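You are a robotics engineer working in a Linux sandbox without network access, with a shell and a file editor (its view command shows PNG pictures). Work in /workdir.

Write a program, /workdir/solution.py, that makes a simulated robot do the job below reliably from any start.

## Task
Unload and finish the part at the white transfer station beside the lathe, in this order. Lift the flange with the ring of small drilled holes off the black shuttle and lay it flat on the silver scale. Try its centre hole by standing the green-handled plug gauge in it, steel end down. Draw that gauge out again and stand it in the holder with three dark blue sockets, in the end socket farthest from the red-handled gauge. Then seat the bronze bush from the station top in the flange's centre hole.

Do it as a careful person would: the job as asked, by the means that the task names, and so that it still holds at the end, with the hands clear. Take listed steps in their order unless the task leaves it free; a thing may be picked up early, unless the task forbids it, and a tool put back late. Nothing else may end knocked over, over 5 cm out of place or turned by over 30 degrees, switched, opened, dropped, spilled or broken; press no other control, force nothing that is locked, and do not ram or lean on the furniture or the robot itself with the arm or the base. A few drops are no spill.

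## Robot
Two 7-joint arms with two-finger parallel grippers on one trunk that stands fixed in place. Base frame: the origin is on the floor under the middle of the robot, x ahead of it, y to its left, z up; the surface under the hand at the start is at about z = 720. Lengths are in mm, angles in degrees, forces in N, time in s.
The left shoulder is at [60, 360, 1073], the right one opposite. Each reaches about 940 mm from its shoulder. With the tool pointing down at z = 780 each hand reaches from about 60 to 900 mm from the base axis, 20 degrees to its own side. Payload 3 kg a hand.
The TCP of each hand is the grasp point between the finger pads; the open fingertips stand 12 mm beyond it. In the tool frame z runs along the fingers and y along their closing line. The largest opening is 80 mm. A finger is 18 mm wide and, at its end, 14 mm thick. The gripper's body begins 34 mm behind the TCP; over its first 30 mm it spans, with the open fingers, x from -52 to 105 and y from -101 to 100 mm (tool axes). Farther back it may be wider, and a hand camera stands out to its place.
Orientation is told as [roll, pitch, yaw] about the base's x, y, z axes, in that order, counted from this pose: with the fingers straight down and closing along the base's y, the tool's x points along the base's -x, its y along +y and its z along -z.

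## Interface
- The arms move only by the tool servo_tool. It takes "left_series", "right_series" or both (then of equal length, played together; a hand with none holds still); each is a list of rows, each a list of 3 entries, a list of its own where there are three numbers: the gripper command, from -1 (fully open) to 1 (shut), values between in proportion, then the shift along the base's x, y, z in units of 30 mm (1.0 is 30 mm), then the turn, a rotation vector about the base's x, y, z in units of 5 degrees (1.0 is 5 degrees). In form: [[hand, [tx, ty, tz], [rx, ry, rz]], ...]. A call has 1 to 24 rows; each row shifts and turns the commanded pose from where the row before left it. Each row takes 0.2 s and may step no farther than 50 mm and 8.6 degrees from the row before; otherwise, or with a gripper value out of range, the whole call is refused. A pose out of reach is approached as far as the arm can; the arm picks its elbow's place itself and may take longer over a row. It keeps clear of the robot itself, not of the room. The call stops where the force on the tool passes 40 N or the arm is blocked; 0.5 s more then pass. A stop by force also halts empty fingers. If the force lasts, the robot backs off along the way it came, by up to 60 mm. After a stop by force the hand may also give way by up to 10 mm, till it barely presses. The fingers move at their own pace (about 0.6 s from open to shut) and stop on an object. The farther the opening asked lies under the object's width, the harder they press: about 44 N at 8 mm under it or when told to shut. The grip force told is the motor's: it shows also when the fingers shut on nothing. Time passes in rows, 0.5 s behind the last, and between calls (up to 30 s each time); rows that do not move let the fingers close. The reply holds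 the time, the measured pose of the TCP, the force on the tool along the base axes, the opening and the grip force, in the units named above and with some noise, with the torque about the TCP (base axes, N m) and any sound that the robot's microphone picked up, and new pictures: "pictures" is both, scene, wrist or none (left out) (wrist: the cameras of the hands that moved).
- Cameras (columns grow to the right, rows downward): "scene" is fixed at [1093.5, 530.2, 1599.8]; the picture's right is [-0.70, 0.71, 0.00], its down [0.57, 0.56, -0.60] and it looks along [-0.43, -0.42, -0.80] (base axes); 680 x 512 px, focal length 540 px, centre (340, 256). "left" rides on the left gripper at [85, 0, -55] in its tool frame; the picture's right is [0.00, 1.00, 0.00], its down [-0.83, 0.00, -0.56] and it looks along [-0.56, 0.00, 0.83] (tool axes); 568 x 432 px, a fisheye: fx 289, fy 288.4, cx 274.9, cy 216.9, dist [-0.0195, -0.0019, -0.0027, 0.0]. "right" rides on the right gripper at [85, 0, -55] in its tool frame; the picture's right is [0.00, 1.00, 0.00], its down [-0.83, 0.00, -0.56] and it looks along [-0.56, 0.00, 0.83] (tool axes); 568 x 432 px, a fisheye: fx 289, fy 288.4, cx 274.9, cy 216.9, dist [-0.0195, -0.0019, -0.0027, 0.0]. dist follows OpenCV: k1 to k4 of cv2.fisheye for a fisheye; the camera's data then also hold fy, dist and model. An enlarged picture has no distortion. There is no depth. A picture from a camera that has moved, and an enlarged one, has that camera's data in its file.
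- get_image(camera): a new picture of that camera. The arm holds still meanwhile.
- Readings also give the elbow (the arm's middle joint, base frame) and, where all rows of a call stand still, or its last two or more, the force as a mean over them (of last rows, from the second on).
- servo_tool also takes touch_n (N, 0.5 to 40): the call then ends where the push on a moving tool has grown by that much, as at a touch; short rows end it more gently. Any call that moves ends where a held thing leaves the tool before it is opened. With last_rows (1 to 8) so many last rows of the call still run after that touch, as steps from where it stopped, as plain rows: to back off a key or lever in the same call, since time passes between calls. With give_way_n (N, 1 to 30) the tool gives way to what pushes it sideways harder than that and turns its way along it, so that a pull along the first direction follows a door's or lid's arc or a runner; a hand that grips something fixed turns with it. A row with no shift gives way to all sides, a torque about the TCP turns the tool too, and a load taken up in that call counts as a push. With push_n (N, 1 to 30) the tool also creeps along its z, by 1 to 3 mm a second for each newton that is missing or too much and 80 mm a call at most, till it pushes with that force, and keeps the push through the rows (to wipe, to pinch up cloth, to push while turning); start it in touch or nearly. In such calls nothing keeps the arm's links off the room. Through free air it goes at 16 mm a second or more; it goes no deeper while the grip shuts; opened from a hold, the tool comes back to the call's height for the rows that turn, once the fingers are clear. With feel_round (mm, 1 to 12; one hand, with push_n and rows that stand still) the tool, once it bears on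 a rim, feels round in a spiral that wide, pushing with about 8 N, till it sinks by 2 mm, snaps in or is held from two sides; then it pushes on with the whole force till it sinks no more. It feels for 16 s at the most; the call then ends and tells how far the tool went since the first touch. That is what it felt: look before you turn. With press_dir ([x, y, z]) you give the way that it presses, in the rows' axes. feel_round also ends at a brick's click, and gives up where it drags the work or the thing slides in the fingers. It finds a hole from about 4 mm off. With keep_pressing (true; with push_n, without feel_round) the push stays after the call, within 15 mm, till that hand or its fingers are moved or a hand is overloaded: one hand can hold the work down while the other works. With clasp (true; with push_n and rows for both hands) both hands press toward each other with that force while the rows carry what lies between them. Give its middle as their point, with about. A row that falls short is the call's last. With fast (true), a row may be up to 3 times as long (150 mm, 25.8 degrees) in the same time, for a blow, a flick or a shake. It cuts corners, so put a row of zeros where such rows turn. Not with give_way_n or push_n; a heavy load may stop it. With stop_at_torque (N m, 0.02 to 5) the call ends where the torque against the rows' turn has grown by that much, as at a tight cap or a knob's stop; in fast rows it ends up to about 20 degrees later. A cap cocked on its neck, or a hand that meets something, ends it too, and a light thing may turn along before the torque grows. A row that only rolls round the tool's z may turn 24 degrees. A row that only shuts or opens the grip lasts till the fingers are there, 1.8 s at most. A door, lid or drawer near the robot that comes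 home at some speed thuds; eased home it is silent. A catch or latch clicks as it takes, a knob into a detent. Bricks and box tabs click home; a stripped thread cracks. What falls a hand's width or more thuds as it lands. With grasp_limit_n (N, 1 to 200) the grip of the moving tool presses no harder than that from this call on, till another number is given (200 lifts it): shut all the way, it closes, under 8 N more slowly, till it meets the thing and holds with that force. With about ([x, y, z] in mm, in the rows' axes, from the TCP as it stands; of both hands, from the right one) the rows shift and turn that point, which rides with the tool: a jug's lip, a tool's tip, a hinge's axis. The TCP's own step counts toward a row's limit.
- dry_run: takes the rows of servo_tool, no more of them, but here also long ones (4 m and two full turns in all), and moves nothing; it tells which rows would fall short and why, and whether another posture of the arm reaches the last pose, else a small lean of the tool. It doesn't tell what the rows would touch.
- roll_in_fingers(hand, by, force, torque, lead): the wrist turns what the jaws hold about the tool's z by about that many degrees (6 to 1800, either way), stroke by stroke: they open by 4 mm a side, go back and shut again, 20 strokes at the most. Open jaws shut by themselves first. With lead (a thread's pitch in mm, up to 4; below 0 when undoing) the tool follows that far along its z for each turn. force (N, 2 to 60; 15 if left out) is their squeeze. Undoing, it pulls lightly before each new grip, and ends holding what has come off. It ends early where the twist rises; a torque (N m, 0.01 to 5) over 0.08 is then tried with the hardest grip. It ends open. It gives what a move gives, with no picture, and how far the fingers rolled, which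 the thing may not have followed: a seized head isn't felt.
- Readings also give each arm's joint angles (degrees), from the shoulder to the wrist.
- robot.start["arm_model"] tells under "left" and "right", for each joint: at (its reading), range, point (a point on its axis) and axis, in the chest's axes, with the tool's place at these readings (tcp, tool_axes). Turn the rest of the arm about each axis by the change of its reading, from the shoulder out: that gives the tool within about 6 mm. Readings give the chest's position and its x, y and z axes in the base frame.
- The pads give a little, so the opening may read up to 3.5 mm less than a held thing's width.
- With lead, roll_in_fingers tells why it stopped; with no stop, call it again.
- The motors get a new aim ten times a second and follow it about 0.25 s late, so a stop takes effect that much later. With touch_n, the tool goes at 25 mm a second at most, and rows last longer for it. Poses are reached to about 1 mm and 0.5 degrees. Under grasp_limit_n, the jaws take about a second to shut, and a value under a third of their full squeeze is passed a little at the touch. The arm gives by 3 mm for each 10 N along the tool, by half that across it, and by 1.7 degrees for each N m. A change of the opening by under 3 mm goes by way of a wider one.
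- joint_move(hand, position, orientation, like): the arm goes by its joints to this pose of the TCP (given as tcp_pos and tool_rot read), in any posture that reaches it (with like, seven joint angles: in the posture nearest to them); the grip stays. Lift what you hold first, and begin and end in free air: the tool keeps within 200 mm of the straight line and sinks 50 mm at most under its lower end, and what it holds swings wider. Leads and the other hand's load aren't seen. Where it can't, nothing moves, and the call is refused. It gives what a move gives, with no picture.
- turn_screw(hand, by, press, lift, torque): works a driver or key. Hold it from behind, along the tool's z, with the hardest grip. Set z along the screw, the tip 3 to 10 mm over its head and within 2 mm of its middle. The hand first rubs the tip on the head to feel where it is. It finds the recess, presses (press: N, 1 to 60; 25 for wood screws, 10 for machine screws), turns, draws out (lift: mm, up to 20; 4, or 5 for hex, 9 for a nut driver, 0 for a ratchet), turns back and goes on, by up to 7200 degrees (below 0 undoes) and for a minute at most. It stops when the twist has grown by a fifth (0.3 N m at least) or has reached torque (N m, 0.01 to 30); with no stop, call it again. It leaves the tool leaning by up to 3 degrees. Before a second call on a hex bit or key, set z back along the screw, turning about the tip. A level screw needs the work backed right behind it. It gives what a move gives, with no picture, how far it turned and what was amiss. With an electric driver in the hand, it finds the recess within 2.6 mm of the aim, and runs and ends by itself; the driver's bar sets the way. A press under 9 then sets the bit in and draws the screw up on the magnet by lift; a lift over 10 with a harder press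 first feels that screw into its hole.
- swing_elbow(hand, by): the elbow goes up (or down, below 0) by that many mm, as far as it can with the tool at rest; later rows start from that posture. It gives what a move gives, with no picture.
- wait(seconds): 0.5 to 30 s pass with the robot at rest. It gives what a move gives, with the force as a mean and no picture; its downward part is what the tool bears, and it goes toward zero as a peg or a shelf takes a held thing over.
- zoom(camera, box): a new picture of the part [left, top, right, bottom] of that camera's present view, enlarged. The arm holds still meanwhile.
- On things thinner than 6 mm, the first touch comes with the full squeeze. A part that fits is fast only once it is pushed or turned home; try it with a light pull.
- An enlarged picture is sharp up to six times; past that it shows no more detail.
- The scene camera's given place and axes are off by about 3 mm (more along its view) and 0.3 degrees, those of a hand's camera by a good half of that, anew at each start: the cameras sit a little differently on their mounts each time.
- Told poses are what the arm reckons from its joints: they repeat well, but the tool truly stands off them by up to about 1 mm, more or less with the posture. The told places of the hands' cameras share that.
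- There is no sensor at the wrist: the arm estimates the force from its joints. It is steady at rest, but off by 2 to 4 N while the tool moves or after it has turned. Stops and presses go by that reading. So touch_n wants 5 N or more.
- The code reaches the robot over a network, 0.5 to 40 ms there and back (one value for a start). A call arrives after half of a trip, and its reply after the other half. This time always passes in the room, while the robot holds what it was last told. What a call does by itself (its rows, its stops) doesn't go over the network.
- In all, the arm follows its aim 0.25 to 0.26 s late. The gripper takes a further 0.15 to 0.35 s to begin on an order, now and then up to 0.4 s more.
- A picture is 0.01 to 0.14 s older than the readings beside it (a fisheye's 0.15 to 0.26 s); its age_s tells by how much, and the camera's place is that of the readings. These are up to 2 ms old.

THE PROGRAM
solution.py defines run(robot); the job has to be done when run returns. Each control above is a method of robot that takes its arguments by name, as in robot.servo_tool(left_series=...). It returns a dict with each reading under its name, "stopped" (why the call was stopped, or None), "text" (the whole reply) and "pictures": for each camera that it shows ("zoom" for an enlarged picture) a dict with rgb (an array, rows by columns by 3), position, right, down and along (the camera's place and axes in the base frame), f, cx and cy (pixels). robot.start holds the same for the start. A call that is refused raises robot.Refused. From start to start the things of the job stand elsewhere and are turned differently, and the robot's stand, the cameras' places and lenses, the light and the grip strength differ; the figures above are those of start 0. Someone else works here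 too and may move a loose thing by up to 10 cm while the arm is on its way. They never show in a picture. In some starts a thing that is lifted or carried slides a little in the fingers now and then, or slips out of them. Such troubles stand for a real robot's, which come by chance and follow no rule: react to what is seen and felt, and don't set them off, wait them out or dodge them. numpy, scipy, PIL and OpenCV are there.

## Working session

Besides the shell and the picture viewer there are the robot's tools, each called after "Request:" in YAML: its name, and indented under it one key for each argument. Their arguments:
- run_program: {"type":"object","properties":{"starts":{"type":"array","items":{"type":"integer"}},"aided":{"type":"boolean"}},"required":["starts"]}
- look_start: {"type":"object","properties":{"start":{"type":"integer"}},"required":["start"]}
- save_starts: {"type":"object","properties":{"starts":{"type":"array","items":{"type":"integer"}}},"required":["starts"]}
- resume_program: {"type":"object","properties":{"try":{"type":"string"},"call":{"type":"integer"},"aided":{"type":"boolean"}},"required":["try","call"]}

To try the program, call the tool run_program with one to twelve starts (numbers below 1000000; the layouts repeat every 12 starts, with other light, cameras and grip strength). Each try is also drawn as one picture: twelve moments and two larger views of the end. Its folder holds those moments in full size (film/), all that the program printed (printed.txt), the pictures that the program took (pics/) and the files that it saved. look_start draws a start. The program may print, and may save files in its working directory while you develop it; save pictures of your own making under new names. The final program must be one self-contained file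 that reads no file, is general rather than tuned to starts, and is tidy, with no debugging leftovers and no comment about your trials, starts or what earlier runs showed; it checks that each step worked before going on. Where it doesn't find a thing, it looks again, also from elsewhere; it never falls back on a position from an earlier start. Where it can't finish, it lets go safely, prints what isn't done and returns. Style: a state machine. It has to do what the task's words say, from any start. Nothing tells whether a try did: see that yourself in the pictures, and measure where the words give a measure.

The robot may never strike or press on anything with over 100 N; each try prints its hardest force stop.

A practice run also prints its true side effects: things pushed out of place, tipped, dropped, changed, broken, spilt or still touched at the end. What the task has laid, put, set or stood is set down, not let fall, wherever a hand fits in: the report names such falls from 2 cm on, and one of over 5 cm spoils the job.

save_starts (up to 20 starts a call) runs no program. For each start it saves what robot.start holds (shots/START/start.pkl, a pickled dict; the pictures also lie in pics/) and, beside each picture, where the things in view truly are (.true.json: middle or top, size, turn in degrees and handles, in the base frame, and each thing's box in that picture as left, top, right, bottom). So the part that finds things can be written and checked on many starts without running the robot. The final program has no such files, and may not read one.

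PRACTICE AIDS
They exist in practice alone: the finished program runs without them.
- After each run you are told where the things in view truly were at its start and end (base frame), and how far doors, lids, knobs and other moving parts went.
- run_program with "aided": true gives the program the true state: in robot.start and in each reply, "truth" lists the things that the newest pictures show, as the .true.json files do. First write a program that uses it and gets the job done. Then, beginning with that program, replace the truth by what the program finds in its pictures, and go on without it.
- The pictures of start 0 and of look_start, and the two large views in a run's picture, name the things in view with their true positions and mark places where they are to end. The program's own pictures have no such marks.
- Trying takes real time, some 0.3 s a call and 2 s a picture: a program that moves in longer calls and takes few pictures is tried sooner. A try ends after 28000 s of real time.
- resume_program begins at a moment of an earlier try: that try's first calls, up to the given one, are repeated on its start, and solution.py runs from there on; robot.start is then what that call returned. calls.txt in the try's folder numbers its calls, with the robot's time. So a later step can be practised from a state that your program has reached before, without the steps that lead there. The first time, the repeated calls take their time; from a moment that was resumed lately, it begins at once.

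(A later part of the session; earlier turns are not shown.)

View /workdir/dev/m0.png

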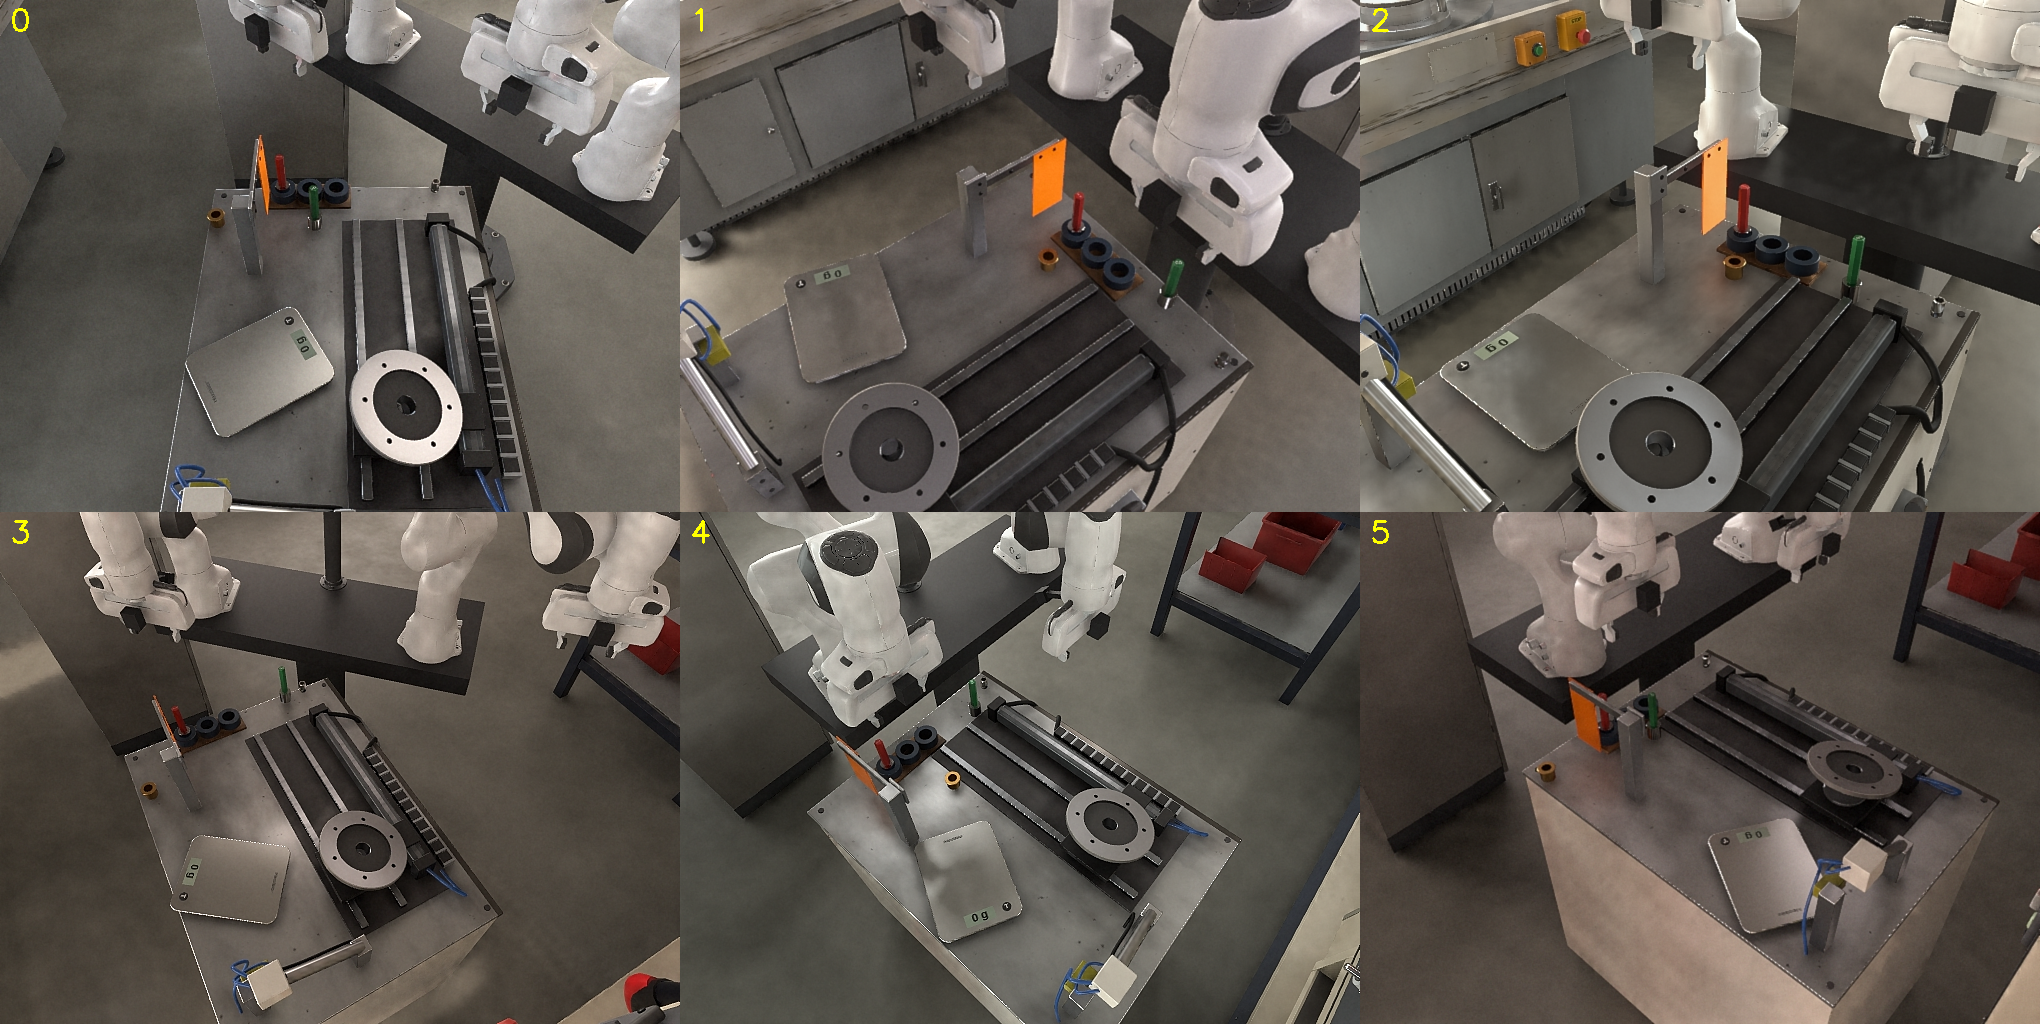

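View /workdir/dev/m1.png

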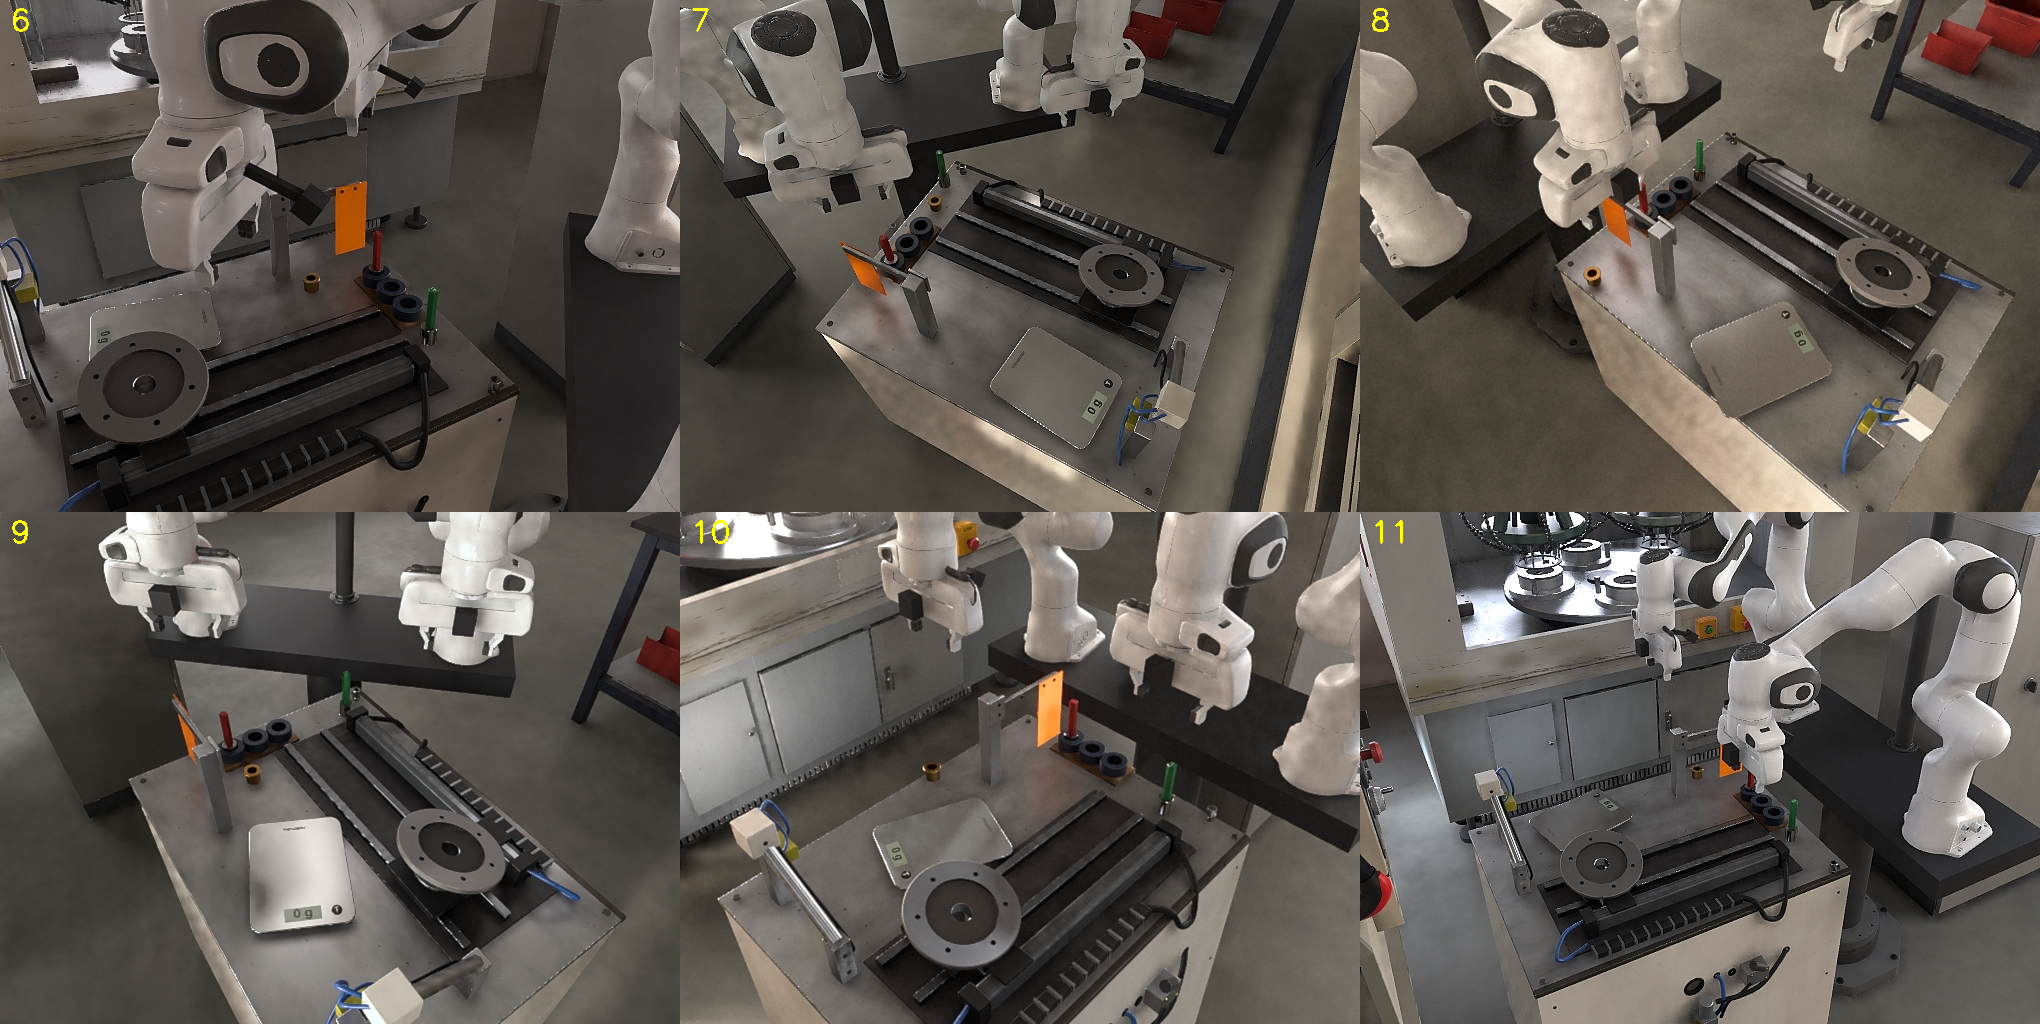

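```bash
cd /workdir; cat > dev/tab.py <<'E'
import pickle, json, sys, numpy as np
def truth(s):
    T={}
    for c in ['scene','left','right']:
        for t in json.load(open(f'/workdir/shots/{s}/pics/000_{c}.true.json'))['things']:
            T[t['name']]=t
    return T
if __name__=='__main__':
    names=set()
    for s in range(20): names|=set(truth(s))
    for n in sorted(names):
        print(n)
        for s in range(20):
            t=truth(s).get(n)
            if t: print('  ',s,{k:v for k,v in t.items() if k not in('name','box')})
E
python3 dev/tab.py | sed 's/\.0//g; s/'"'"'//g'; python3 -c "
import pickle
for s in range(20):
    d=pickle.load(open(f'/workdir/shots/{s}/start.pkl','rb'))
    print(s,d['left_tcp_pos'],d['left_tool_rot'],d['right_tcp_pos'],d['right_tool_rot'],d['chest position'],d['pictures']['scene']['position'],d['pictures']['scene']['f'],[d['pictures']['left'][k] for k in ['f','cx','cy']], d['pictures']['left']['rgb'].shape)
"
```

```text
bronze bush
   0 {centre: [744, -181, 734], size: [36, 36, 28], yaw: 104, tilt: 0, foot_top_z: [720, 748]}
   1 {centre: [437, -7, 734], size: [36, 36, 28], yaw: 111, tilt: 0, foot_top_z: [720, 748]}
   2 {centre: [435, -110, 734], size: [36, 36, 28], yaw: 123, tilt: 0, foot_top_z: [720, 748]}
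   3 {centre: [733, -176, 734], size: [36, 36, 28], yaw: -73, tilt: 0, foot_top_z: [720, 748]}
   4 {centre: [444, -407, 734], size: [36, 36, 28], yaw: 84, tilt: 0, foot_top_z: [720, 748]}
   5 {centre: [303, -649, 734], size: [36, 36, 28], yaw: 18, tilt: 0, foot_top_z: [720, 748]}
   6 {centre: [658, -46, 734], size: [36, 36, 28], yaw: 33, tilt: 0, foot_top_z: [720, 748]}
   7 {centre: [395, 19, 734], size: [36, 36, 28], yaw: -76, tilt: 0, foot_top_z: [720, 748]}
   8 {centre: [390, -195, 734], size: [36, 36, 28], yaw: 70, tilt: 0, foot_top_z: [720, 748]}
   9 {centre: [603, -47, 734], size: [36, 36, 28], yaw: -150, tilt: 0, foot_top_z: [720, 748]}
   10 {centre: [599, -205, 734], size: [36, 36, 28], yaw: 24, tilt: 0, foot_top_z: [720, 748]}
   11 {centre: [437, -166, 734], size: [36, 36, 28], yaw: -159, tilt: 0, foot_top_z: [720, 748]}
   12 {centre: [744, -181, 734], size: [36, 36, 28], yaw: 104, tilt: 0, foot_top_z: [720, 748]}
   13 {centre: [437, -7, 734], size: [36, 36, 28], yaw: 111, tilt: 0, foot_top_z: [720, 748]}
   14 {centre: [435, -110, 734], size: [36, 36, 28], yaw: 123, tilt: 0, foot_top_z: [720, 748]}
   15 {centre: [733, -176, 734], size: [36, 36, 28], yaw: -73, tilt: 0, foot_top_z: [720, 748]}
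   16 {centre: [444, -407, 734], size: [36, 36, 28], yaw: 84, tilt: 0, foot_top_z: [720, 748]}
   17 {centre: [303, -649, 734], size: [36, 36, 28], yaw: 18, tilt: 0, foot_top_z: [720, 748]}
   18 {centre: [658, -46, 734], size: [36, 36, 28], yaw: 33, tilt: 0, foot_top_z: [720, 748]}
   19 {centre: [395, 19, 734], size: [36, 36, 28], yaw: -76, tilt: 0, foot_top_z: [720, 748]}
drilled flange
   0 {centre: [806, 382, 798], size: [180, 180, 32], yaw: -45, tilt: 15, foot_top_z: [760, 836]}
   1 {centre: [840, 149, 798], size: [180, 180, 32], yaw: -90, tilt: 15, foot_top_z: [760, 836]}
   2 {centre: [840, 49, 798], size: [180, 180, 32], yaw: -90, tilt: 15, foot_top_z: [760, 836]}
   3 {centre: [771, 346, 798], size: [180, 180, 32], yaw: -45, tilt: 15, foot_top_z: [760, 836]}
   4 {centre: [790, -301, 798], size: [180, 180, 32], yaw: -90, tilt: 15, foot_top_z: [760, 836]}
   5 {centre: [790, -301, 798], size: [180, 180, 32], yaw: -90, tilt: 15, foot_top_z: [760, 836]}
   6 {centre: [771, 346, 798], size: [180, 180, 32], yaw: -45, tilt: 15, foot_top_z: [760, 836]}
   7 {centre: [771, 346, 798], size: [180, 180, 32], yaw: -45, tilt: 15, foot_top_z: [760, 836]}
   8 {centre: [840, 149, 798], size: [180, 180, 32], yaw: -90, tilt: 15, foot_top_z: [760, 836]}
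   9 {centre: [771, 346, 798], size: [180, 180, 32], yaw: -45, tilt: 15, foot_top_z: [760, 836]}
   10 {centre: [840, 149, 798], size: [180, 180, 32], yaw: -90, tilt: 15, foot_top_z: [760, 836]}
   11 {centre: [840, 149, 798], size: [180, 180, 32], yaw: -90, tilt: 15, foot_top_z: [760, 836]}
   12 {centre: [807, 381, 798], size: [180, 180, 32], yaw: -45, tilt: 15, foot_top_z: [760, 836]}
   13 {centre: [840, 149, 798], size: [180, 180, 32], yaw: -90, tilt: 15, foot_top_z: [760, 836]}
   14 {centre: [840, 49, 798], size: [180, 180, 32], yaw: -90, tilt: 15, foot_top_z: [760, 836]}
   15 {centre: [771, 346, 798], size: [180, 180, 32], yaw: -45, tilt: 15, foot_top_z: [760, 836]}
   16 {centre: [790, -301, 798], size: [180, 180, 32], yaw: -90, tilt: 15, foot_top_z: [760, 836]}
   17 {centre: [790, -301, 798], size: [180, 180, 32], yaw: -90, tilt: 15, foot_top_z: [760, 836]}
   18 {centre: [771, 346, 798], size: [180, 180, 32], yaw: -45, tilt: 15, foot_top_z: [760, 836]}
   19 {centre: [771, 346, 798], size: [180, 180, 32], yaw: -45, tilt: 15, foot_top_z: [760, 836]}
drilled flange bore
   0 {top: [809, 379, 783], size: [30, 30], yaw: 11}
   1 {top: [840, 145, 783], size: [30, 30], yaw: -34}
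   2 {top: [840, 45, 783], size: [30, 30], yaw: -34}
   3 {top: [774, 343, 783], size: [30, 30], yaw: 11}
   4 {top: [790, -305, 783], size: [30, 30], yaw: -34}
   5 {top: [790, -305, 783], size: [30, 30], yaw: -34}
   6 {top: [774, 343, 783], size: [30, 30], yaw: 11}
   7 {top: [774, 343, 783], size: [30, 30], yaw: 11}
   8 {top: [840, 145, 783], size: [30, 30], yaw: -34}
   9 {top: [774, 343, 783], size: [30, 30], yaw: 11}
   10 {top: [840, 145, 783], size: [30, 30], yaw: -34}
   11 {top: [840, 145, 783], size: [30, 30], yaw: -34}
   12 {top: [809, 379, 783], size: [30, 30], yaw: 11}
   13 {top: [840, 145, 783], size: [30, 30], yaw: -34}
   14 {top: [840, 45, 783], size: [30, 30], yaw: -34}
   15 {top: [774, 343, 783], size: [30, 30], yaw: 11}
   16 {top: [790, -305, 783], size: [30, 30], yaw: -34}
   17 {top: [790, -305, 783], size: [30, 30], yaw: -34}
   18 {top: [774, 343, 783], size: [30, 30], yaw: 11}
   19 {top: [774, 343, 783], size: [30, 30], yaw: 11}
gauge holder
   0 {centre: [556, -92, 736], size: [180, 70, 33], yaw: -45, tilt: 0, foot_top_z: [720, 753]}
   1 {centre: [360, 37, 736], size: [180, 70, 33], yaw: -90, tilt: 0, foot_top_z: [720, 753]}
   2 {centre: [360, -83, 736], size: [180, 70, 33], yaw: -90, tilt: 0, foot_top_z: [720, 753]}
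   3 {centre: [521, -127, 736], size: [180, 70, 33], yaw: -45, tilt: 0, foot_top_z: [720, 753]}
   4 {centre: [310, -422, 736], size: [180, 70, 33], yaw: -90, tilt: 0, foot_top_z: [720, 753]}
   5 {centre: [310, -433, 736], size: [180, 70, 33], yaw: -90, tilt: 0, foot_top_z: [720, 753]}
   6 {centre: [498, -59, 736], size: [180, 70, 33], yaw: -45, tilt: 0, foot_top_z: [720, 753]}
   7 {centre: [509, -70, 736], size: [180, 70, 33], yaw: -45, tilt: 0, foot_top_z: [720, 753]}
   8 {centre: [360, 48, 736], size: [180, 70, 33], yaw: -90, tilt: 0, foot_top_z: [720, 753]}
   9 {centre: [509, -70, 736], size: [180, 70, 33], yaw: -45, tilt: 0, foot_top_z: [720, 753]}
   11 {centre: [360, 53, 736], size: [180, 70, 33], yaw: -90, tilt: 0, foot_top_z: [720, 753]}
   12 {centre: [556, -92, 736], size: [180, 70, 33], yaw: -45, tilt: 0, foot_top_z: [720, 753]}
   13 {centre: [360, 37, 736], size: [180, 70, 33], yaw: -90, tilt: 0, foot_top_z: [720, 753]}
   14 {centre: [360, -83, 736], size: [180, 70, 33], yaw: -90, tilt: 0, foot_top_z: [720, 753]}
   15 {centre: [521, -127, 736], size: [180, 70, 33], yaw: -45, tilt: 0, foot_top_z: [720, 753]}
   16 {centre: [310, -422, 736], size: [180, 70, 33], yaw: -90, tilt: 0, foot_top_z: [720, 753]}
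   17 {centre: [310, -433, 736], size: [180, 70, 33], yaw: -90, tilt: 0, foot_top_z: [720, 753]}
   18 {centre: [498, -59, 736], size: [180, 70, 33], yaw: -45, tilt: 0, foot_top_z: [720, 753]}
   19 {centre: [509, -70, 736], size: [180, 70, 33], yaw: -45, tilt: 0, foot_top_z: [720, 753]}
green plug gauge
   0 {centre: [605, -26, 777], size: [30, 30, 115], yaw: 162, tilt: 0, foot_top_z: [720, 835]}
   1 {centre: [324, 179, 777], size: [30, 30, 115], yaw: 142, tilt: 0, foot_top_z: [720, 835]}
   2 {centre: [381, 72, 777], size: [30, 30, 115], yaw: -24, tilt: 0, foot_top_z: [720, 835]}
   3 {centre: [356, 23, 777], size: [30, 30, 115], yaw: 120, tilt: 0, foot_top_z: [720, 835]}
   4 {centre: [335, -220, 777], size: [30, 30, 115], yaw: 151, tilt: 0, foot_top_z: [720, 835]}
   5 {centre: [375, -416, 777], size: [30, 30, 115], yaw: -3, tilt: 0, foot_top_z: [720, 835]}
   6 {centre: [407, 36, 777], size: [30, 30, 115], yaw: -46, tilt: 0, foot_top_z: [720, 835]}
   7 {centre: [324, 58, 777], size: [30, 30, 115], yaw: -6, tilt: 0, foot_top_z: [720, 835]}
   8 {centre: [357, 176, 777], size: [30, 30, 115], yaw: 44, tilt: 0, foot_top_z: [720, 835]}
   9 {centre: [356, 100, 777], size: [30, 30, 115], yaw: 7, tilt: 0, foot_top_z: [720, 835]}
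   10 {centre: [350, 192, 777], size: [30, 30, 115], yaw: 29, tilt: 0, foot_top_z: [720, 835]}
   11 {centre: [357, 186, 777], size: [30, 30, 115], yaw: -169, tilt: 0, foot_top_z: [720, 835]}
   12 {centre: [605, -26, 777], size: [30, 30, 115], yaw: 162, tilt: 0, foot_top_z: [720, 835]}
   13 {centre: [324, 179, 777], size: [30, 30, 115], yaw: 142, tilt: 0, foot_top_z: [720, 835]}
   14 {centre: [381, 72, 777], size: [30, 30, 115], yaw: -24, tilt: 0, foot_top_z: [720, 835]}
   15 {centre: [356, 23, 777], size: [30, 30, 115], yaw: 120, tilt: 0, foot_top_z: [720, 835]}
   16 {centre: [335, -220, 777], size: [30, 30, 115], yaw: 151, tilt: 0, foot_top_z: [720, 835]}
   17 {centre: [375, -416, 777], size: [30, 30, 115], yaw: -3, tilt: 0, foot_top_z: [720, 835]}
   18 {centre: [407, 36, 777], size: [30, 30, 115], yaw: -46, tilt: 0, foot_top_z: [720, 835]}
   19 {centre: [324, 58, 777], size: [30, 30, 115], yaw: -6, tilt: 0, foot_top_z: [720, 835]}
left gauge socket
   0 {top: [515, -51, 728], size: [33, 33], yaw: -45}
   1 {top: [360, 95, 728], size: [33, 33], yaw: -90}
   2 {top: [360, -25, 728], size: [33, 33], yaw: -90}
   3 {top: [480, -86, 728], size: [33, 33], yaw: -45}
   4 {top: [310, -364, 728], size: [33, 33], yaw: -90}
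   5 {top: [310, -375, 728], size: [33, 33], yaw: -90}
   6 {top: [457, -18, 728], size: [33, 33], yaw: -45}
   7 {top: [468, -29, 728], size: [33, 33], yaw: -45}
   8 {top: [360, 106, 728], size: [33, 33], yaw: -90}
   9 {top: [468, -29, 728], size: [33, 33], yaw: -45}
   10 {top: [328, 50, 728], size: [33, 33], yaw: -90}
   11 {top: [360, 111, 728], size: [33, 33], yaw: -90}
   12 {top: [515, -51, 728], size: [33, 33], yaw: -45}
   13 {top: [360, 95, 728], size: [33, 33], yaw: -90}
   14 {top: [360, -25, 728], size: [33, 33], yaw: -90}
   15 {top: [480, -86, 728], size: [33, 33], yaw: -45}
   16 {top: [310, -364, 728], size: [33, 33], yaw: -90}
   17 {top: [310, -375, 728], size: [33, 33], yaw: -90}
   18 {top: [457, -18, 728], size: [33, 33], yaw: -45}
   19 {top: [468, -29, 728], size: [33, 33], yaw: -45}
parts scale
   0 {centre: [904, 144, 729], size: [170, 220, 18], yaw: -105, tilt: 0, foot_top_z: [720, 738]}
   1 {centre: [783, -131, 729], size: [170, 220, 18], yaw: -16, tilt: 0, foot_top_z: [720, 738]}
   2 {centre: [797, -194, 729], size: [170, 220, 18], yaw: -5, tilt: 0, foot_top_z: [720, 738]}
   3 {centre: [875, 97, 729], size: [170, 220, 18], yaw: 8, tilt: 0, foot_top_z: [720, 738]}
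   4 {centre: [628, -551, 729], size: [170, 220, 18], yaw: 62, tilt: 0, foot_top_z: [720, 738]}
   5 {centre: [790, -547, 729], size: [170, 220, 18], yaw: -121, tilt: 0, foot_top_z: [720, 738]}
   6 {centre: [882, 168, 729], size: [170, 220, 18], yaw: 126, tilt: 0, foot_top_z: [720, 738]}
   7 {centre: [928, 151, 729], size: [170, 220, 18], yaw: 129, tilt: 0, foot_top_z: [720, 738]}
   8 {centre: [756, -110, 729], size: [170, 220, 18], yaw: 156, tilt: 0, foot_top_z: [720, 738]}
   9 {centre: [810, 101, 729], size: [170, 220, 18], yaw: 108, tilt: 0, foot_top_z: [720, 738]}
   10 {centre: [716, -42, 729], size: [170, 220, 18], yaw: 69, tilt: 0, foot_top_z: [720, 738]}
   11 {centre: [798, -116, 729], size: [170, 220, 18], yaw: -76, tilt: 0, foot_top_z: [720, 738]}
   12 {centre: [904, 144, 729], size: [170, 220, 18], yaw: -105, tilt: 0, foot_top_z: [720, 738]}
   13 {centre: [783, -131, 729], size: [170, 220, 18], yaw: -16, tilt: 0, foot_top_z: [720, 738]}
   14 {centre: [797, -194, 729], size: [170, 220, 18], yaw: -5, tilt: 0, foot_top_z: [720, 738]}
   15 {centre: [875, 97, 729], size: [170, 220, 18], yaw: 8, tilt: 0, foot_top_z: [720, 738]}
   16 {centre: [628, -551, 729], size: [170, 220, 18], yaw: 62, tilt: 0, foot_top_z: [720, 738]}
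   17 {centre: [790, -547, 729], size: [170, 220, 18], yaw: -121, tilt: 0, foot_top_z: [720, 738]}
   18 {centre: [882, 168, 729], size: [170, 220, 18], yaw: 126, tilt: 0, foot_top_z: [720, 738]}
   19 {centre: [928, 151, 729], size: [170, 220, 18], yaw: 129, tilt: 0, foot_top_z: [720, 738]}
parts scale tare button
   4 {centre: [730, -543, 739], handles: [[730, -543, 741]], moves: slides, axis: [0, 0, -1], now: -0, shut_open: [0, 2]}
   5 {centre: [688, -549, 739], handles: [[688, -549, 741]], moves: slides, axis: [0, 0, -1], now: -0, shut_open: [0, 2]}
   8 {centre: [741, -9, 739], handles: [[741, -9, 741]], moves: slides, axis: [0, 0, -1], now: -0, shut_open: [0, 2]}
   10 {centre: [816, -22, 739], handles: [[816, -22, 741]], moves: slides, axis: [0, 0, -1], now: -0, shut_open: [0, 2]}
   11 {centre: [727, -190, 739], handles: [[727, -190, 741]], moves: slides, axis: [0, 0, -1], now: -0, shut_open: [0, 2]}
   12 {centre: [807, 113, 739], handles: [[807, 113, 741]], moves: slides, axis: [0, 0, -1], now: -0, shut_open: [0, 2]}
   13 {centre: [813, -229, 739], handles: [[813, -229, 741]], moves: slides, axis: [0, 0, -1], now: -0, shut_open: [0, 2]}
   14 {centre: [845, -284, 739], handles: [[845, -284, 741]], moves: slides, axis: [0, 0, -1], now: -0, shut_open: [0, 2]}
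   16 {centre: [730, -543, 739], handles: [[730, -543, 741]], moves: slides, axis: [0, 0, -1], now: -0, shut_open: [0, 2]}
   17 {centre: [688, -549, 739], handles: [[688, -549, 741]], moves: slides, axis: [0, 0, -1], now: -0, shut_open: [0, 2]}
red plug gauge
   0 {centre: [597, -133, 785], size: [30, 30, 115], yaw: -46, tilt: 0, foot_top_z: [728, 843]}
   1 {centre: [360, -23, 785], size: [30, 30, 115], yaw: -90, tilt: 0, foot_top_z: [728, 843]}
   2 {centre: [360, -142, 785], size: [30, 30, 115], yaw: -90, tilt: 0, foot_top_z: [728, 843]}
   3 {centre: [562, -168, 785], size: [30, 30, 115], yaw: -46, tilt: 0, foot_top_z: [728, 843]}
   4 {centre: [310, -481, 785], size: [30, 30, 115], yaw: -90, tilt: 0, foot_top_z: [728, 843]}
   5 {centre: [310, -492, 785], size: [30, 30, 115], yaw: -90, tilt: 0, foot_top_z: [728, 843]}
   6 {centre: [540, -101, 785], size: [30, 30, 115], yaw: -45, tilt: 0, foot_top_z: [728, 843]}
   7 {centre: [550, -112, 785], size: [30, 30, 115], yaw: -45, tilt: 0, foot_top_z: [728, 843]}
   8 {centre: [360, -11, 785], size: [30, 30, 115], yaw: -90, tilt: 0, foot_top_z: [728, 843]}
   9 {centre: [550, -112, 785], size: [30, 30, 115], yaw: -45, tilt: 0, foot_top_z: [728, 843]}
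   11 {centre: [360, -7, 785], size: [30, 30, 115], yaw: -90, tilt: 0, foot_top_z: [728, 843]}
   12 {centre: [597, -133, 785], size: [30, 30, 115], yaw: -46, tilt: 0, foot_top_z: [728, 843]}
   13 {centre: [360, -23, 785], size: [30, 30, 115], yaw: -90, tilt: 0, foot_top_z: [728, 843]}
   14 {centre: [360, -142, 785], size: [30, 30, 115], yaw: -90, tilt: 0, foot_top_z: [728, 843]}
   15 {centre: [562, -168, 785], size: [30, 30, 115], yaw: -46, tilt: 0, foot_top_z: [728, 843]}
   16 {centre: [310, -481, 785], size: [30, 30, 115], yaw: -90, tilt: 0, foot_top_z: [728, 843]}
   17 {centre: [310, -492, 785], size: [30, 30, 115], yaw: -90, tilt: 0, foot_top_z: [728, 843]}
   18 {centre: [540, -101, 785], size: [30, 30, 115], yaw: -45, tilt: 0, foot_top_z: [728, 843]}
   19 {centre: [550, -112, 785], size: [30, 30, 115], yaw: -45, tilt: 0, foot_top_z: [728, 843]}
shuttle
   4 {centre: [790, -300, 757], moves: slides, axis: [-1, 0, 0], now: 0, shut_open: [0, 340]}
   6 {centre: [770, 347, 757], moves: slides, axis: [-0.71, -0.71, 0], now: 0, shut_open: [0, 340]}
   7 {centre: [771, 347, 757], moves: slides, axis: [-0.71, -0.71, 0], now: 0, shut_open: [0, 340]}
   8 {centre: [840, 150, 757], moves: slides, axis: [-1, 0, 0], now: 0, shut_open: [0, 340]}
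   9 {centre: [771, 347, 757], moves: slides, axis: [-0.71, -0.71, 0], now: 0, shut_open: [0, 340]}
   11 {centre: [840, 150, 757], moves: slides, axis: [-1, 0, 0], now: 0, shut_open: [0, 340]}
   12 {centre: [806, 382, 757], moves: slides, axis: [-0.71, -0.71, 0], now: 0, shut_open: [0, 340]}
   13 {centre: [840, 150, 757], moves: slides, axis: [-1, 0, 0], now: 0, shut_open: [0, 340]}
   14 {centre: [840, 50, 757], moves: slides, axis: [-1, 0, 0], now: 0, shut_open: [0, 340]}
   15 {centre: [770, 347, 757], moves: slides, axis: [-0.71, -0.71, 0], now: 0, shut_open: [0, 340]}
   16 {centre: [790, -300, 757], moves: slides, axis: [-1, 0, 0], now: 0, shut_open: [0, 340]}
   18 {centre: [770, 347, 757], moves: slides, axis: [-0.71, -0.71, 0], now: 0, shut_open: [0, 340]}
   19 {centre: [771, 347, 757], moves: slides, axis: [-0.71, -0.71, 0], now: 0, shut_open: [0, 340]}
socket
   0 {centre: [345, 91, 734], size: [19, 18, 28], yaw: -45, tilt: 0, foot_top_z: [720, 748]}
   1 {centre: [340, 318, 734], size: [19, 18, 28], yaw: -90, tilt: 0, foot_top_z: [720, 748]}
   2 {centre: [340, 198, 734], size: [19, 18, 28], yaw: -90, tilt: 0, foot_top_z: [720, 748]}
   3 {centre: [310, 56, 734], size: [19, 18, 28], yaw: -45, tilt: 0, foot_top_z: [720, 748]}
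   4 {centre: [290, -140, 734], size: [19, 18, 28], yaw: -90, tilt: 0, foot_top_z: [720, 748]}
   5 {centre: [290, -152, 734], size: [19, 18, 28], yaw: -90, tilt: 0, foot_top_z: [720, 748]}
   7 {centre: [296, 115, 734], size: [19, 18, 28], yaw: -45, tilt: 0, foot_top_z: [720, 748]}
   8 {centre: [340, 329, 734], size: [19, 18, 28], yaw: -90, tilt: 0, foot_top_z: [720, 748]}
   9 {centre: [296, 115, 734], size: [19, 18, 28], yaw: -45, tilt: 0, foot_top_z: [720, 748]}
   10 {centre: [308, 270, 734], size: [19, 18, 28], yaw: -90, tilt: 0, foot_top_z: [720, 748]}
   11 {centre: [340, 335, 734], size: [19, 18, 28], yaw: -90, tilt: 0, foot_top_z: [720, 748]}
   12 {centre: [345, 91, 734], size: [19, 18, 28], yaw: -45, tilt: 0, foot_top_z: [720, 748]}
   13 {centre: [340, 318, 734], size: [19, 18, 28], yaw: -90, tilt: 0, foot_top_z: [720, 748]}
   14 {centre: [340, 198, 734], size: [19, 18, 28], yaw: -90, tilt: 0, foot_top_z: [720, 748]}
   16 {centre: [290, -140, 734], size: [19, 18, 28], yaw: -90, tilt: 0, foot_top_z: [720, 748]}
   17 {centre: [290, -152, 734], size: [19, 18, 28], yaw: -90, tilt: 0, foot_top_z: [720, 748]}
   19 {centre: [296, 115, 734], size: [19, 18, 28], yaw: -45, tilt: 0, foot_top_z: [720, 748]}
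0 [481.7, 281.1, 1105.2] [0.0, 0.0, 0.0] [582.5, -114.4, 1075.2] [0.0, 0.0, 0.1] [0.0, 0.0, 1073.1] [1093.5  530.2 1599.8] 540.2 [289.0, 274.9, 216.9] (432, 568, 3)
1 [471.1, 243.2, 1098.7] [0.0, 0.0, 0.0] [505.5, -151.9, 1105.0] [0.0, 0.0, -0.1] [0.0, -0.2, 1073.2] [ 883.9  493.9 1633.7] 625.5 [289.0, 274.9, 216.9] (432, 568, 3)
2 [538.5, 229.5, 1079.0] [0.0, 0.0, 0.1] [487.4, -199.5, 1089.5] [0.0, 0.0, 0.0] [0.1, -0.0, 1072.9] [1226.1  368.5 1396.2] 688.0 [289.0, 274.9, 216.9] (432, 568, 3)
3 [327.4, 683.4, 1039.1] [0.0, 0.0, 0.0] [515.7, -181.2, 1028.0] [-0.1, 0.0, 0.1] [-0.1, -0.1, 1072.8] [1187.9  429.2 1684.8] 479.9 [289.0, 274.9, 216.9] (432, 568, 3)
4 [538.1, -101.9, 998.3] [0.0, 0.0, 0.0] [422.5, -468.1, 1044.9] [0.0, 0.1, 0.0] [-0.0, 0.0, 1073.1] [ 932.6 -739.  1668.2] 477.7 [289.0, 274.9, 216.9] (432, 568, 3)
5 [483.0, -44.2, 1008.0] [0.0, 0.0, 0.0] [449.3, -517.0, 1089.5] [0.0, -0.1, -0.1] [0.1, -0.0, 1072.9] [ 1205.9 -1188.7  1736.7] 703.4 [289.0, 274.9, 216.9] (432, 568, 3)
6 [588.1, 377.9, 1095.8] [0.0, 0.0, 0.0] [588.0, -136.0, 1052.7] [0.0, -0.1, 0.1] [0.1, -0.0, 1073.0] [ 329.2  823.4 1421.4] 576.3 [289.0, 274.9, 216.9] (432, 568, 3)
7 [511.1, 352.2, 1021.7] [0.0, 0.0, 0.0] [657.2, -116.7, 1083.5] [0.0, 0.0, 0.0] [0.1, -0.0, 1072.9] [1229.3  -16.7 1662.1] 483.1 [289.0, 274.9, 216.9] (432, 568, 3)
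8 [588.9, 349.8, 1066.9] [0.0, 0.0, 0.0] [488.8, -178.1, 1019.8] [0.0, -0.2, 0.1] [0.1, 0.0, 1072.9] [ 934.6 -482.8 1591. ] 498.9 [289.0, 274.9, 216.9] (432, 568, 3)
9 [531.1, 317.0, 1038.8] [0.0, 0.0, 0.0] [630.3, -105.5, 1081.3] [0.0, 0.0, 0.0] [0.1, 0.2, 1073.0] [1303.9  264.4 1502.4] 523.7 [289.0, 274.9, 216.9] (432, 568, 3)
10 [533.7, 267.4, 1100.0] [0.0, 0.0, -0.1] [632.2, -122.7, 1095.9] [0.0, 0.0, 0.0] [-0.0, 0.1, 1073.2] [1275.8  682.7 1647.5] 703.4 [289.0, 274.9, 216.9] (432, 568, 3)
11 [536.9, 251.7, 1006.4] [0.0, 0.1, 0.0] [538.6, -178.1, 1075.4] [0.1, -0.1, 0.0] [-0.0, -0.1, 1072.8] [1198.  1288.  1829.6] 703.4 [289.0, 274.9, 216.9] (432, 568, 3)
12 [514.5, 340.8, 1036.2] [0.1, 0.2, 0.0] [607.8, -136.7, 1027.9] [0.0, 0.0, 0.0] [0.0, 0.1, 1072.9] [ 877.9 -465.7 1580.7] 555.4 [289.0, 274.9, 216.9] (432, 568, 3)
13 [528.0, 265.5, 1056.5] [0.0, 0.0, 0.0] [559.1, -168.2, 996.9] [0.0, 0.0, 0.0] [-0.1, 0.0, 1073.1] [1062.7   38.3 1696.9] 502.5 [289.0, 274.9, 216.9] (432, 568, 3)
14 [628.5, 244.8, 1023.0] [0.0, 0.0, 0.0] [542.5, -250.1, 1056.1] [0.0, 0.0, 0.0] [0.1, 0.1, 1073.0] [1191.3 -319.3 1527. ] 499.4 [289.0, 274.9, 216.9] (432, 568, 3)
15 [511.5, 306.9, 1104.1] [0.0, 0.0, 0.1] [556.5, -168.9, 1059.0] [0.0, -0.1, 0.0] [-0.1, -0.1, 1072.9] [1206.1  469.  1552.1] 531.0 [289.0, 274.9, 216.9] (432, 568, 3)
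16 [530.6, -75.3, 997.0] [0.0, 0.0, 0.0] [461.1, -478.6, 1031.3] [0.0, 0.0, 0.0] [0.1, 0.1, 1073.1] [1407.8 -532.  1814. ] 703.4 [289.0, 274.9, 216.9] (432, 568, 3)
17 [480.0, -70.7, 1003.1] [0.0, 0.0, 0.0] [383.3, -551.7, 1003.3] [0.0, 0.0, 0.2] [0.0, -0.1, 1072.9] [ 1535.8 -1278.6  2009.1] 703.4 [289.0, 274.9, 216.9] (432, 568, 3)
18 [511.3, 370.6, 1105.2] [0.0, 0.0, 0.0] [541.8, -136.0, 1027.0] [0.0, 0.1, 0.0] [-0.1, -0.1, 1072.9] [1411.6  228.1 1365.6] 523.5 [289.0, 274.9, 216.9] (432, 568, 3)
19 [467.4, 315.9, 1045.1] [0.0, 0.0, -0.1] [503.1, -134.2, 1063.9] [0.0, 0.0, 0.0] [0.0, -0.1, 1073.0] [1178.6   78.1 1709.9] 452.7 [289.0, 274.9, 216.9] (432, 568, 3)
```

```bash
cd /workdir; cat > dev/base.py <<'E'
import numpy as np, cv2, pickle, time
from scipy.spatial.transform import Rotation as Rot
R0=np.diag([-1.,1.,-1.])
def rpy2R(rpy): return Rot.from_euler('xyz',rpy,degrees=True).as_matrix()@R0
def R2rpy(R): return Rot.from_matrix(R@R0.T).as_euler('xyz',degrees=True)
def project(c,P):
    P=np.asarray(P,float)-c['position']
    x,y,z=P@c['right'],P@c['down'],P@c['along']
    if c.get('model')=='fisheye':
        r=np.hypot(x,y)+1e-9; th=np.arctan2(r,z); k=c['dist']
        td=th*(1+k[0]*th**2+k[1]*th**4+k[2]*th**6+k[3]*th**8)
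        return np.stack([c['cx']+c['f']*td*x/r,c['cy']+c['fy']*td*y/r],-1)
    return np.stack([c['cx']+c['f']*x/z,c['cy']+c.get('fy',c['f'])*y/z],-1)
class B:
    def __init__(s,robot): s.r=robot; s.last=robot.start; s.g={'left':-1,'right':-1}; s.log=[]
    def pose(s,h): return np.array(s.last[h+'_tcp_pos']),rpy2R(s.last[h+'_tool_rot'])
    def move(s,h,p,R=None,step=45,rstep=8,**kw):
        p0,Ra=s.pose(h)
        if R is None: R=Ra
        d=np.asarray(p,float)-p0; rv=Rot.from_matrix(R@Ra.T).as_rotvec(degrees=True)
        n=int(max(1,np.ceil(np.linalg.norm(d)/step),np.ceil(np.linalg.norm(rv)/rstep)))
        rows=[[s.g[h],list(d/n/30),list(rv/n/5)]]*n
        for i in range(0,n,24):
            s.last=s.r.servo_tool(**{h+'_series':rows[i:i+24]},**kw)
            if s.last['stopped']: break
        print(h,'move',np.round(p),'->',s.last[h+'_tcp_pos'],s.last[h+'_tool_rot'],'F',s.last[h+'_contact_force'],'M',s.last[h+'_moment'],'w',s.last[h+'_width'],'q',s.last[h+'_joint angles'],s.last['stopped'])
        return s.last
    def grip(s,h,g,**kw):
        s.g[h]=g
        s.last=s.r.servo_tool(**{h+'_series':[[g,[0,0,0],[0,0,0]]]*3},**kw)
        print(h,'grip',g,s.last[h+'_width'],s.last[h+'_gripper_force'],s.last[h+'_contact_force'],s.last[h+'_moment'],s.last['stopped'])
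    def pic(s,c,tag=''):
        r=s.r.get_image(camera=c); p=r['pictures'][c]; s.log.append((tag,c,p,{k:v for k,v in s.last.items() if k!='pictures'},r.get('truth'))); return r
    def zoom(s,c,cam,P,half,tag=''):
        u,v=project(cam,P); H,W=cam['rgb'].shape[:2]
        box=[int(max(0,u-half*1.33)),int(max(0,v-half)),int(min(W,u+half*1.33)),int(min(H,v+half))]
        try: r=s.r.zoom(camera=c,box=box)
        except s.r.Refused as e: print('refused',e); return
        s.log.append((tag,'zoom',r['pictures']['zoom'],{k:v for k,v in s.last.items() if k!='pictures'},r.get('truth'))); return r
    def save(s): pickle.dump(s.log,open('log.pkl','wb'))
E
cat dev/base.py > solution.py; cat >> solution.py <<'E'
def run(robot):
    b=B(robot)
    T={t['name']:t for t in (robot.start['truth'] if isinstance(robot.start['truth'],list) else robot.start['truth']['things'])}
    print(robot.start['truth'])
    print([a for a in dir(robot) if not a.startswith('_')])
    sc=robot.start['pictures']['scene']
    F=np.array(T['drilled flange']['centre'])
    r=b.zoom('scene',sc,F,60); print(r['text'], {k:v for k,v in r['pictures']['zoom'].items() if k!='rgb'}, r['pictures']['zoom']['rgb'].shape, r.keys())
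    b.zoom('scene',sc,T['gauge holder']['centre'],60)
    b.zoom('scene',sc,T['bronze bush']['centre'],40)
    b.zoom('scene',sc,robot.start['right_tcp_pos'],100)
    h='right'
    b.move(h,[600,-150,1080],rpy2R([0,-20,45]))
    b.move(h,[760,-60,900],rpy2R([0,-20,70]))
    print(b.last['text'])
    c=b.pic(h)['pictures'][h]
    r=b.zoom(h,c,F,100); print(r['text'], {k:v for k,v in r['pictures']['zoom'].items() if k!='rgb'}, r['pictures']['zoom']['rgb'].shape)
    b.pic('scene')
    b.move(h,[600,-150,1080],rpy2R([0,-20,45]))
    b.move(h,[480,-350,1080],rpy2R([0,0,0]))
    h='left'
    b.move(h,[650,150,900],rpy2R([0,-20,0]))
    c=b.pic(h)['pictures'][h]
    b.zoom(h,c,F,100)
    b.move(h,[800,150,950],rpy2R([0,0,0]))
    c=b.pic(h)['pictures'][h]
    b.zoom(h,c,F,100)
    b.pic('scene')
    b.save()
E
```

```text
(no output)
```

Request:
run_program:
  starts: [8]
  aided: true

```text
start 8: the program ran to its end; ended at 13 s after 18 calls; force stops 0; side effects: flange doesn't lie flat; picture: runs/002_start8/film.png
truly, at the start (base frame, mm): drilled flange middle [840.0, 149.0, 798.0], turned -90.0 degrees; parts scale middle [756.0, -110.0, 729.0], turned 156.0 degrees; green plug gauge middle [357.0, 176.0, 777.0], turned 44.0 degrees; drilled flange bore top [840.0, 145.0, 783.0], turned -34.0 degrees; left gauge socket top [360.0, 106.0, 728.0], turned -90.0 degrees; bronze bush middle [390.0, -195.0, 734.0], turned 70.0 degrees; red plug gauge middle [360.0, -11.0, 785.0], turned -90.0 degrees; gauge holder middle [360.0, 48.0, 736.0], turned -90.0 degrees; parts scale tare button middle [741.0, -9.0, 739.0], slid to -0.0 (shut 0.0, open 2.0); socket middle [340.0, 329.0, 734.0], turned -90.0 degrees; shuttle middle [840.0, 150.0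, 757.0], slid to 0.0 (shut 0.0, open 340.0)
truly, at the end (base frame, mm): drilled flange middle [840.0, 149.0, 798.0], turned -90.0 degrees; parts scale middle [756.0, -110.0, 729.0], turned 156.0 degrees; green plug gauge middle [357.0, 176.0, 777.0], turned 44.0 degrees; drilled flange bore top [840.0, 145.0, 783.0], turned -34.0 degrees; left gauge socket top [360.0, 106.0, 728.0], turned -90.0 degrees; bronze bush middle [390.0, -195.0, 734.0], turned 70.0 degrees; shuttle middle [840.0, 150.0, 757.0], slid to 0.0 (shut 0.0, open 340.0); parts scale tare button middle [741.0, -9.0, 739.0], slid to -0.0 (shut 0.0, open 2.0)
truly, parts that move: parts scale tare button slides from 0 (shut) to 2 (open) mm: -0 at the start, -0 to -0 on the way, -0 at the end; shuttle slides from 0 (shut) to 340 (open) mm: 0 at the start, 0 to 0 on the way, 0 at the end
ut_open': [0.0, 340.0]}]
['Refused', 'start']
4.27 times; it has an f, cx and cy of its own {'position': array([ 934.6, -482.8, 1591. ]), 'right': array([0.7563, 0.6542, 0.    ]), 'down': array([ 0.5256, -0.6077, -0.5954]), 'along': array([-0.3895,  0.4503, -0.8034]), 'f': 2128.7, 'cx': -417.3, 'cy': 170.7, 'age_s': 0.03} (512, 680, 3) dict_keys(['stopped', 'text', '4.27 times; it has an f, cx and cy of its own', 'truth', 'pictures'])
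right move [ 600 -150 1080] -> [600.0, -150.0, 1079.8] [0.2, -19.9, 45.1] F [-1.8, 0.4, 0.1] M [-0.39, 0.05, 0.07] w 80.0 q [20.2, -2.8, -0.4, 126.3, 13.6, 39.3, -34.5] None
right move [760 -60 900] -> [760.1, -60.3, 899.1] [-0.1, -20.1, 69.9] F [-0.6, 0.4, -0.4] M [-0.11, 0.06, 0.1] w 80.0 q [16.7, 42.9, 5.5, 84.9, 17.7, 40.3, -61.8] None
clock: 4.0
left_tcp_pos: [589.0, 350.1, 1066.8]
left_tool_rot: [0.0, 0.0, 0.0]
left_contact_force: [2.4, -2.6, -0.7]
left_moment: [0.19, 0.25, 0.0]
left_width: 80.0
left_gripper_force: 0.1
left_joint angles: [1.4, -2.9, -0.3, 122.6, 0.0, 60.2, 1.1]
left_elbow: [125.9, 359.1, 1393.1]
right_tcp_pos: [760.1, -60.3, 899.1]
right_tool_rot: [-0.1, -20.1, 69.9]
right_contact_force: [-0.6, 0.4, -0.4]
right_moment: [-0.11, 0.06, 0.1]
right_width: 80.0
right_gripper_force: 0.0
right_joint angles: [16.7, 42.9, 5.5, 84.9, 17.7, 40.3, -61.8]
right_elbow: [321.8, -273.0, 1248.1]
right joints allow a turn about the tool's z of: [200.0, -180.0]
chest position: [0.3, 0.0, 1072.9]
chest axes: [[1.0, 0.0001, -0.0001], [-0.0001, 1.0, 0.0], [0.0001, 0.0, 1.0]]
1.68 times; it has an f, cx and cy of its own {'position': array([ 726.2, -153.3,  920.7]), 'right': array([-0.9384,  0.3455, -0.0015]), 'down': array([0.2005, 0.548 , 0.8121]), 'along': array([ 0.2814,  0.7617, -0.5836]), 'f': 484.2, 'cx': 288.7, 'cy': 120.6, 'age_s': 0.186} (568, 568, 3)
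right move [ 600 -150 1080] -> [600.2, -150.3, 1080.9] [-0.4, -20.0, 45.3] F [-2.1, 2.1, 0.0] M [-0.51, -0.11, -0.03] w 80.0 q [19.2, -2.9, 0.6, 126.4, 13.0, 38.9, -34.2] None
right move [ 480 -350 1080] -> [478.8, -349.5, 1079.7] [0.5, 0.0, -0.4] F [-0.3, 0.1, -0.2] M [-0.2, 0.16, 0.0] w 80.0 q [4.4, -22.8, -2.9, 141.1, -0.8, 61.7, 2.4] None
left move [650 150 900] -> [649.9, 151.1, 900.0] [-0.3, -19.9, 0.2] F [-0.5, 0.3, 0.6] M [-0.2, 0.0, -0.09] w 80.0 q [18.4, 21.3, 0.4, 123.6, -21.3, 17.3, 38.2] None
left move [800 150 950] -> [799.5, 149.0, 950.2] [0.1, -0.3, -0.3] F [-1.4, -0.4, 2.0] M [-0.15, -0.16, -0.08] w 80.0 q [11.2, 49.2, 7.9, 62.2, -6.6, 68.8, 18.4] None
```

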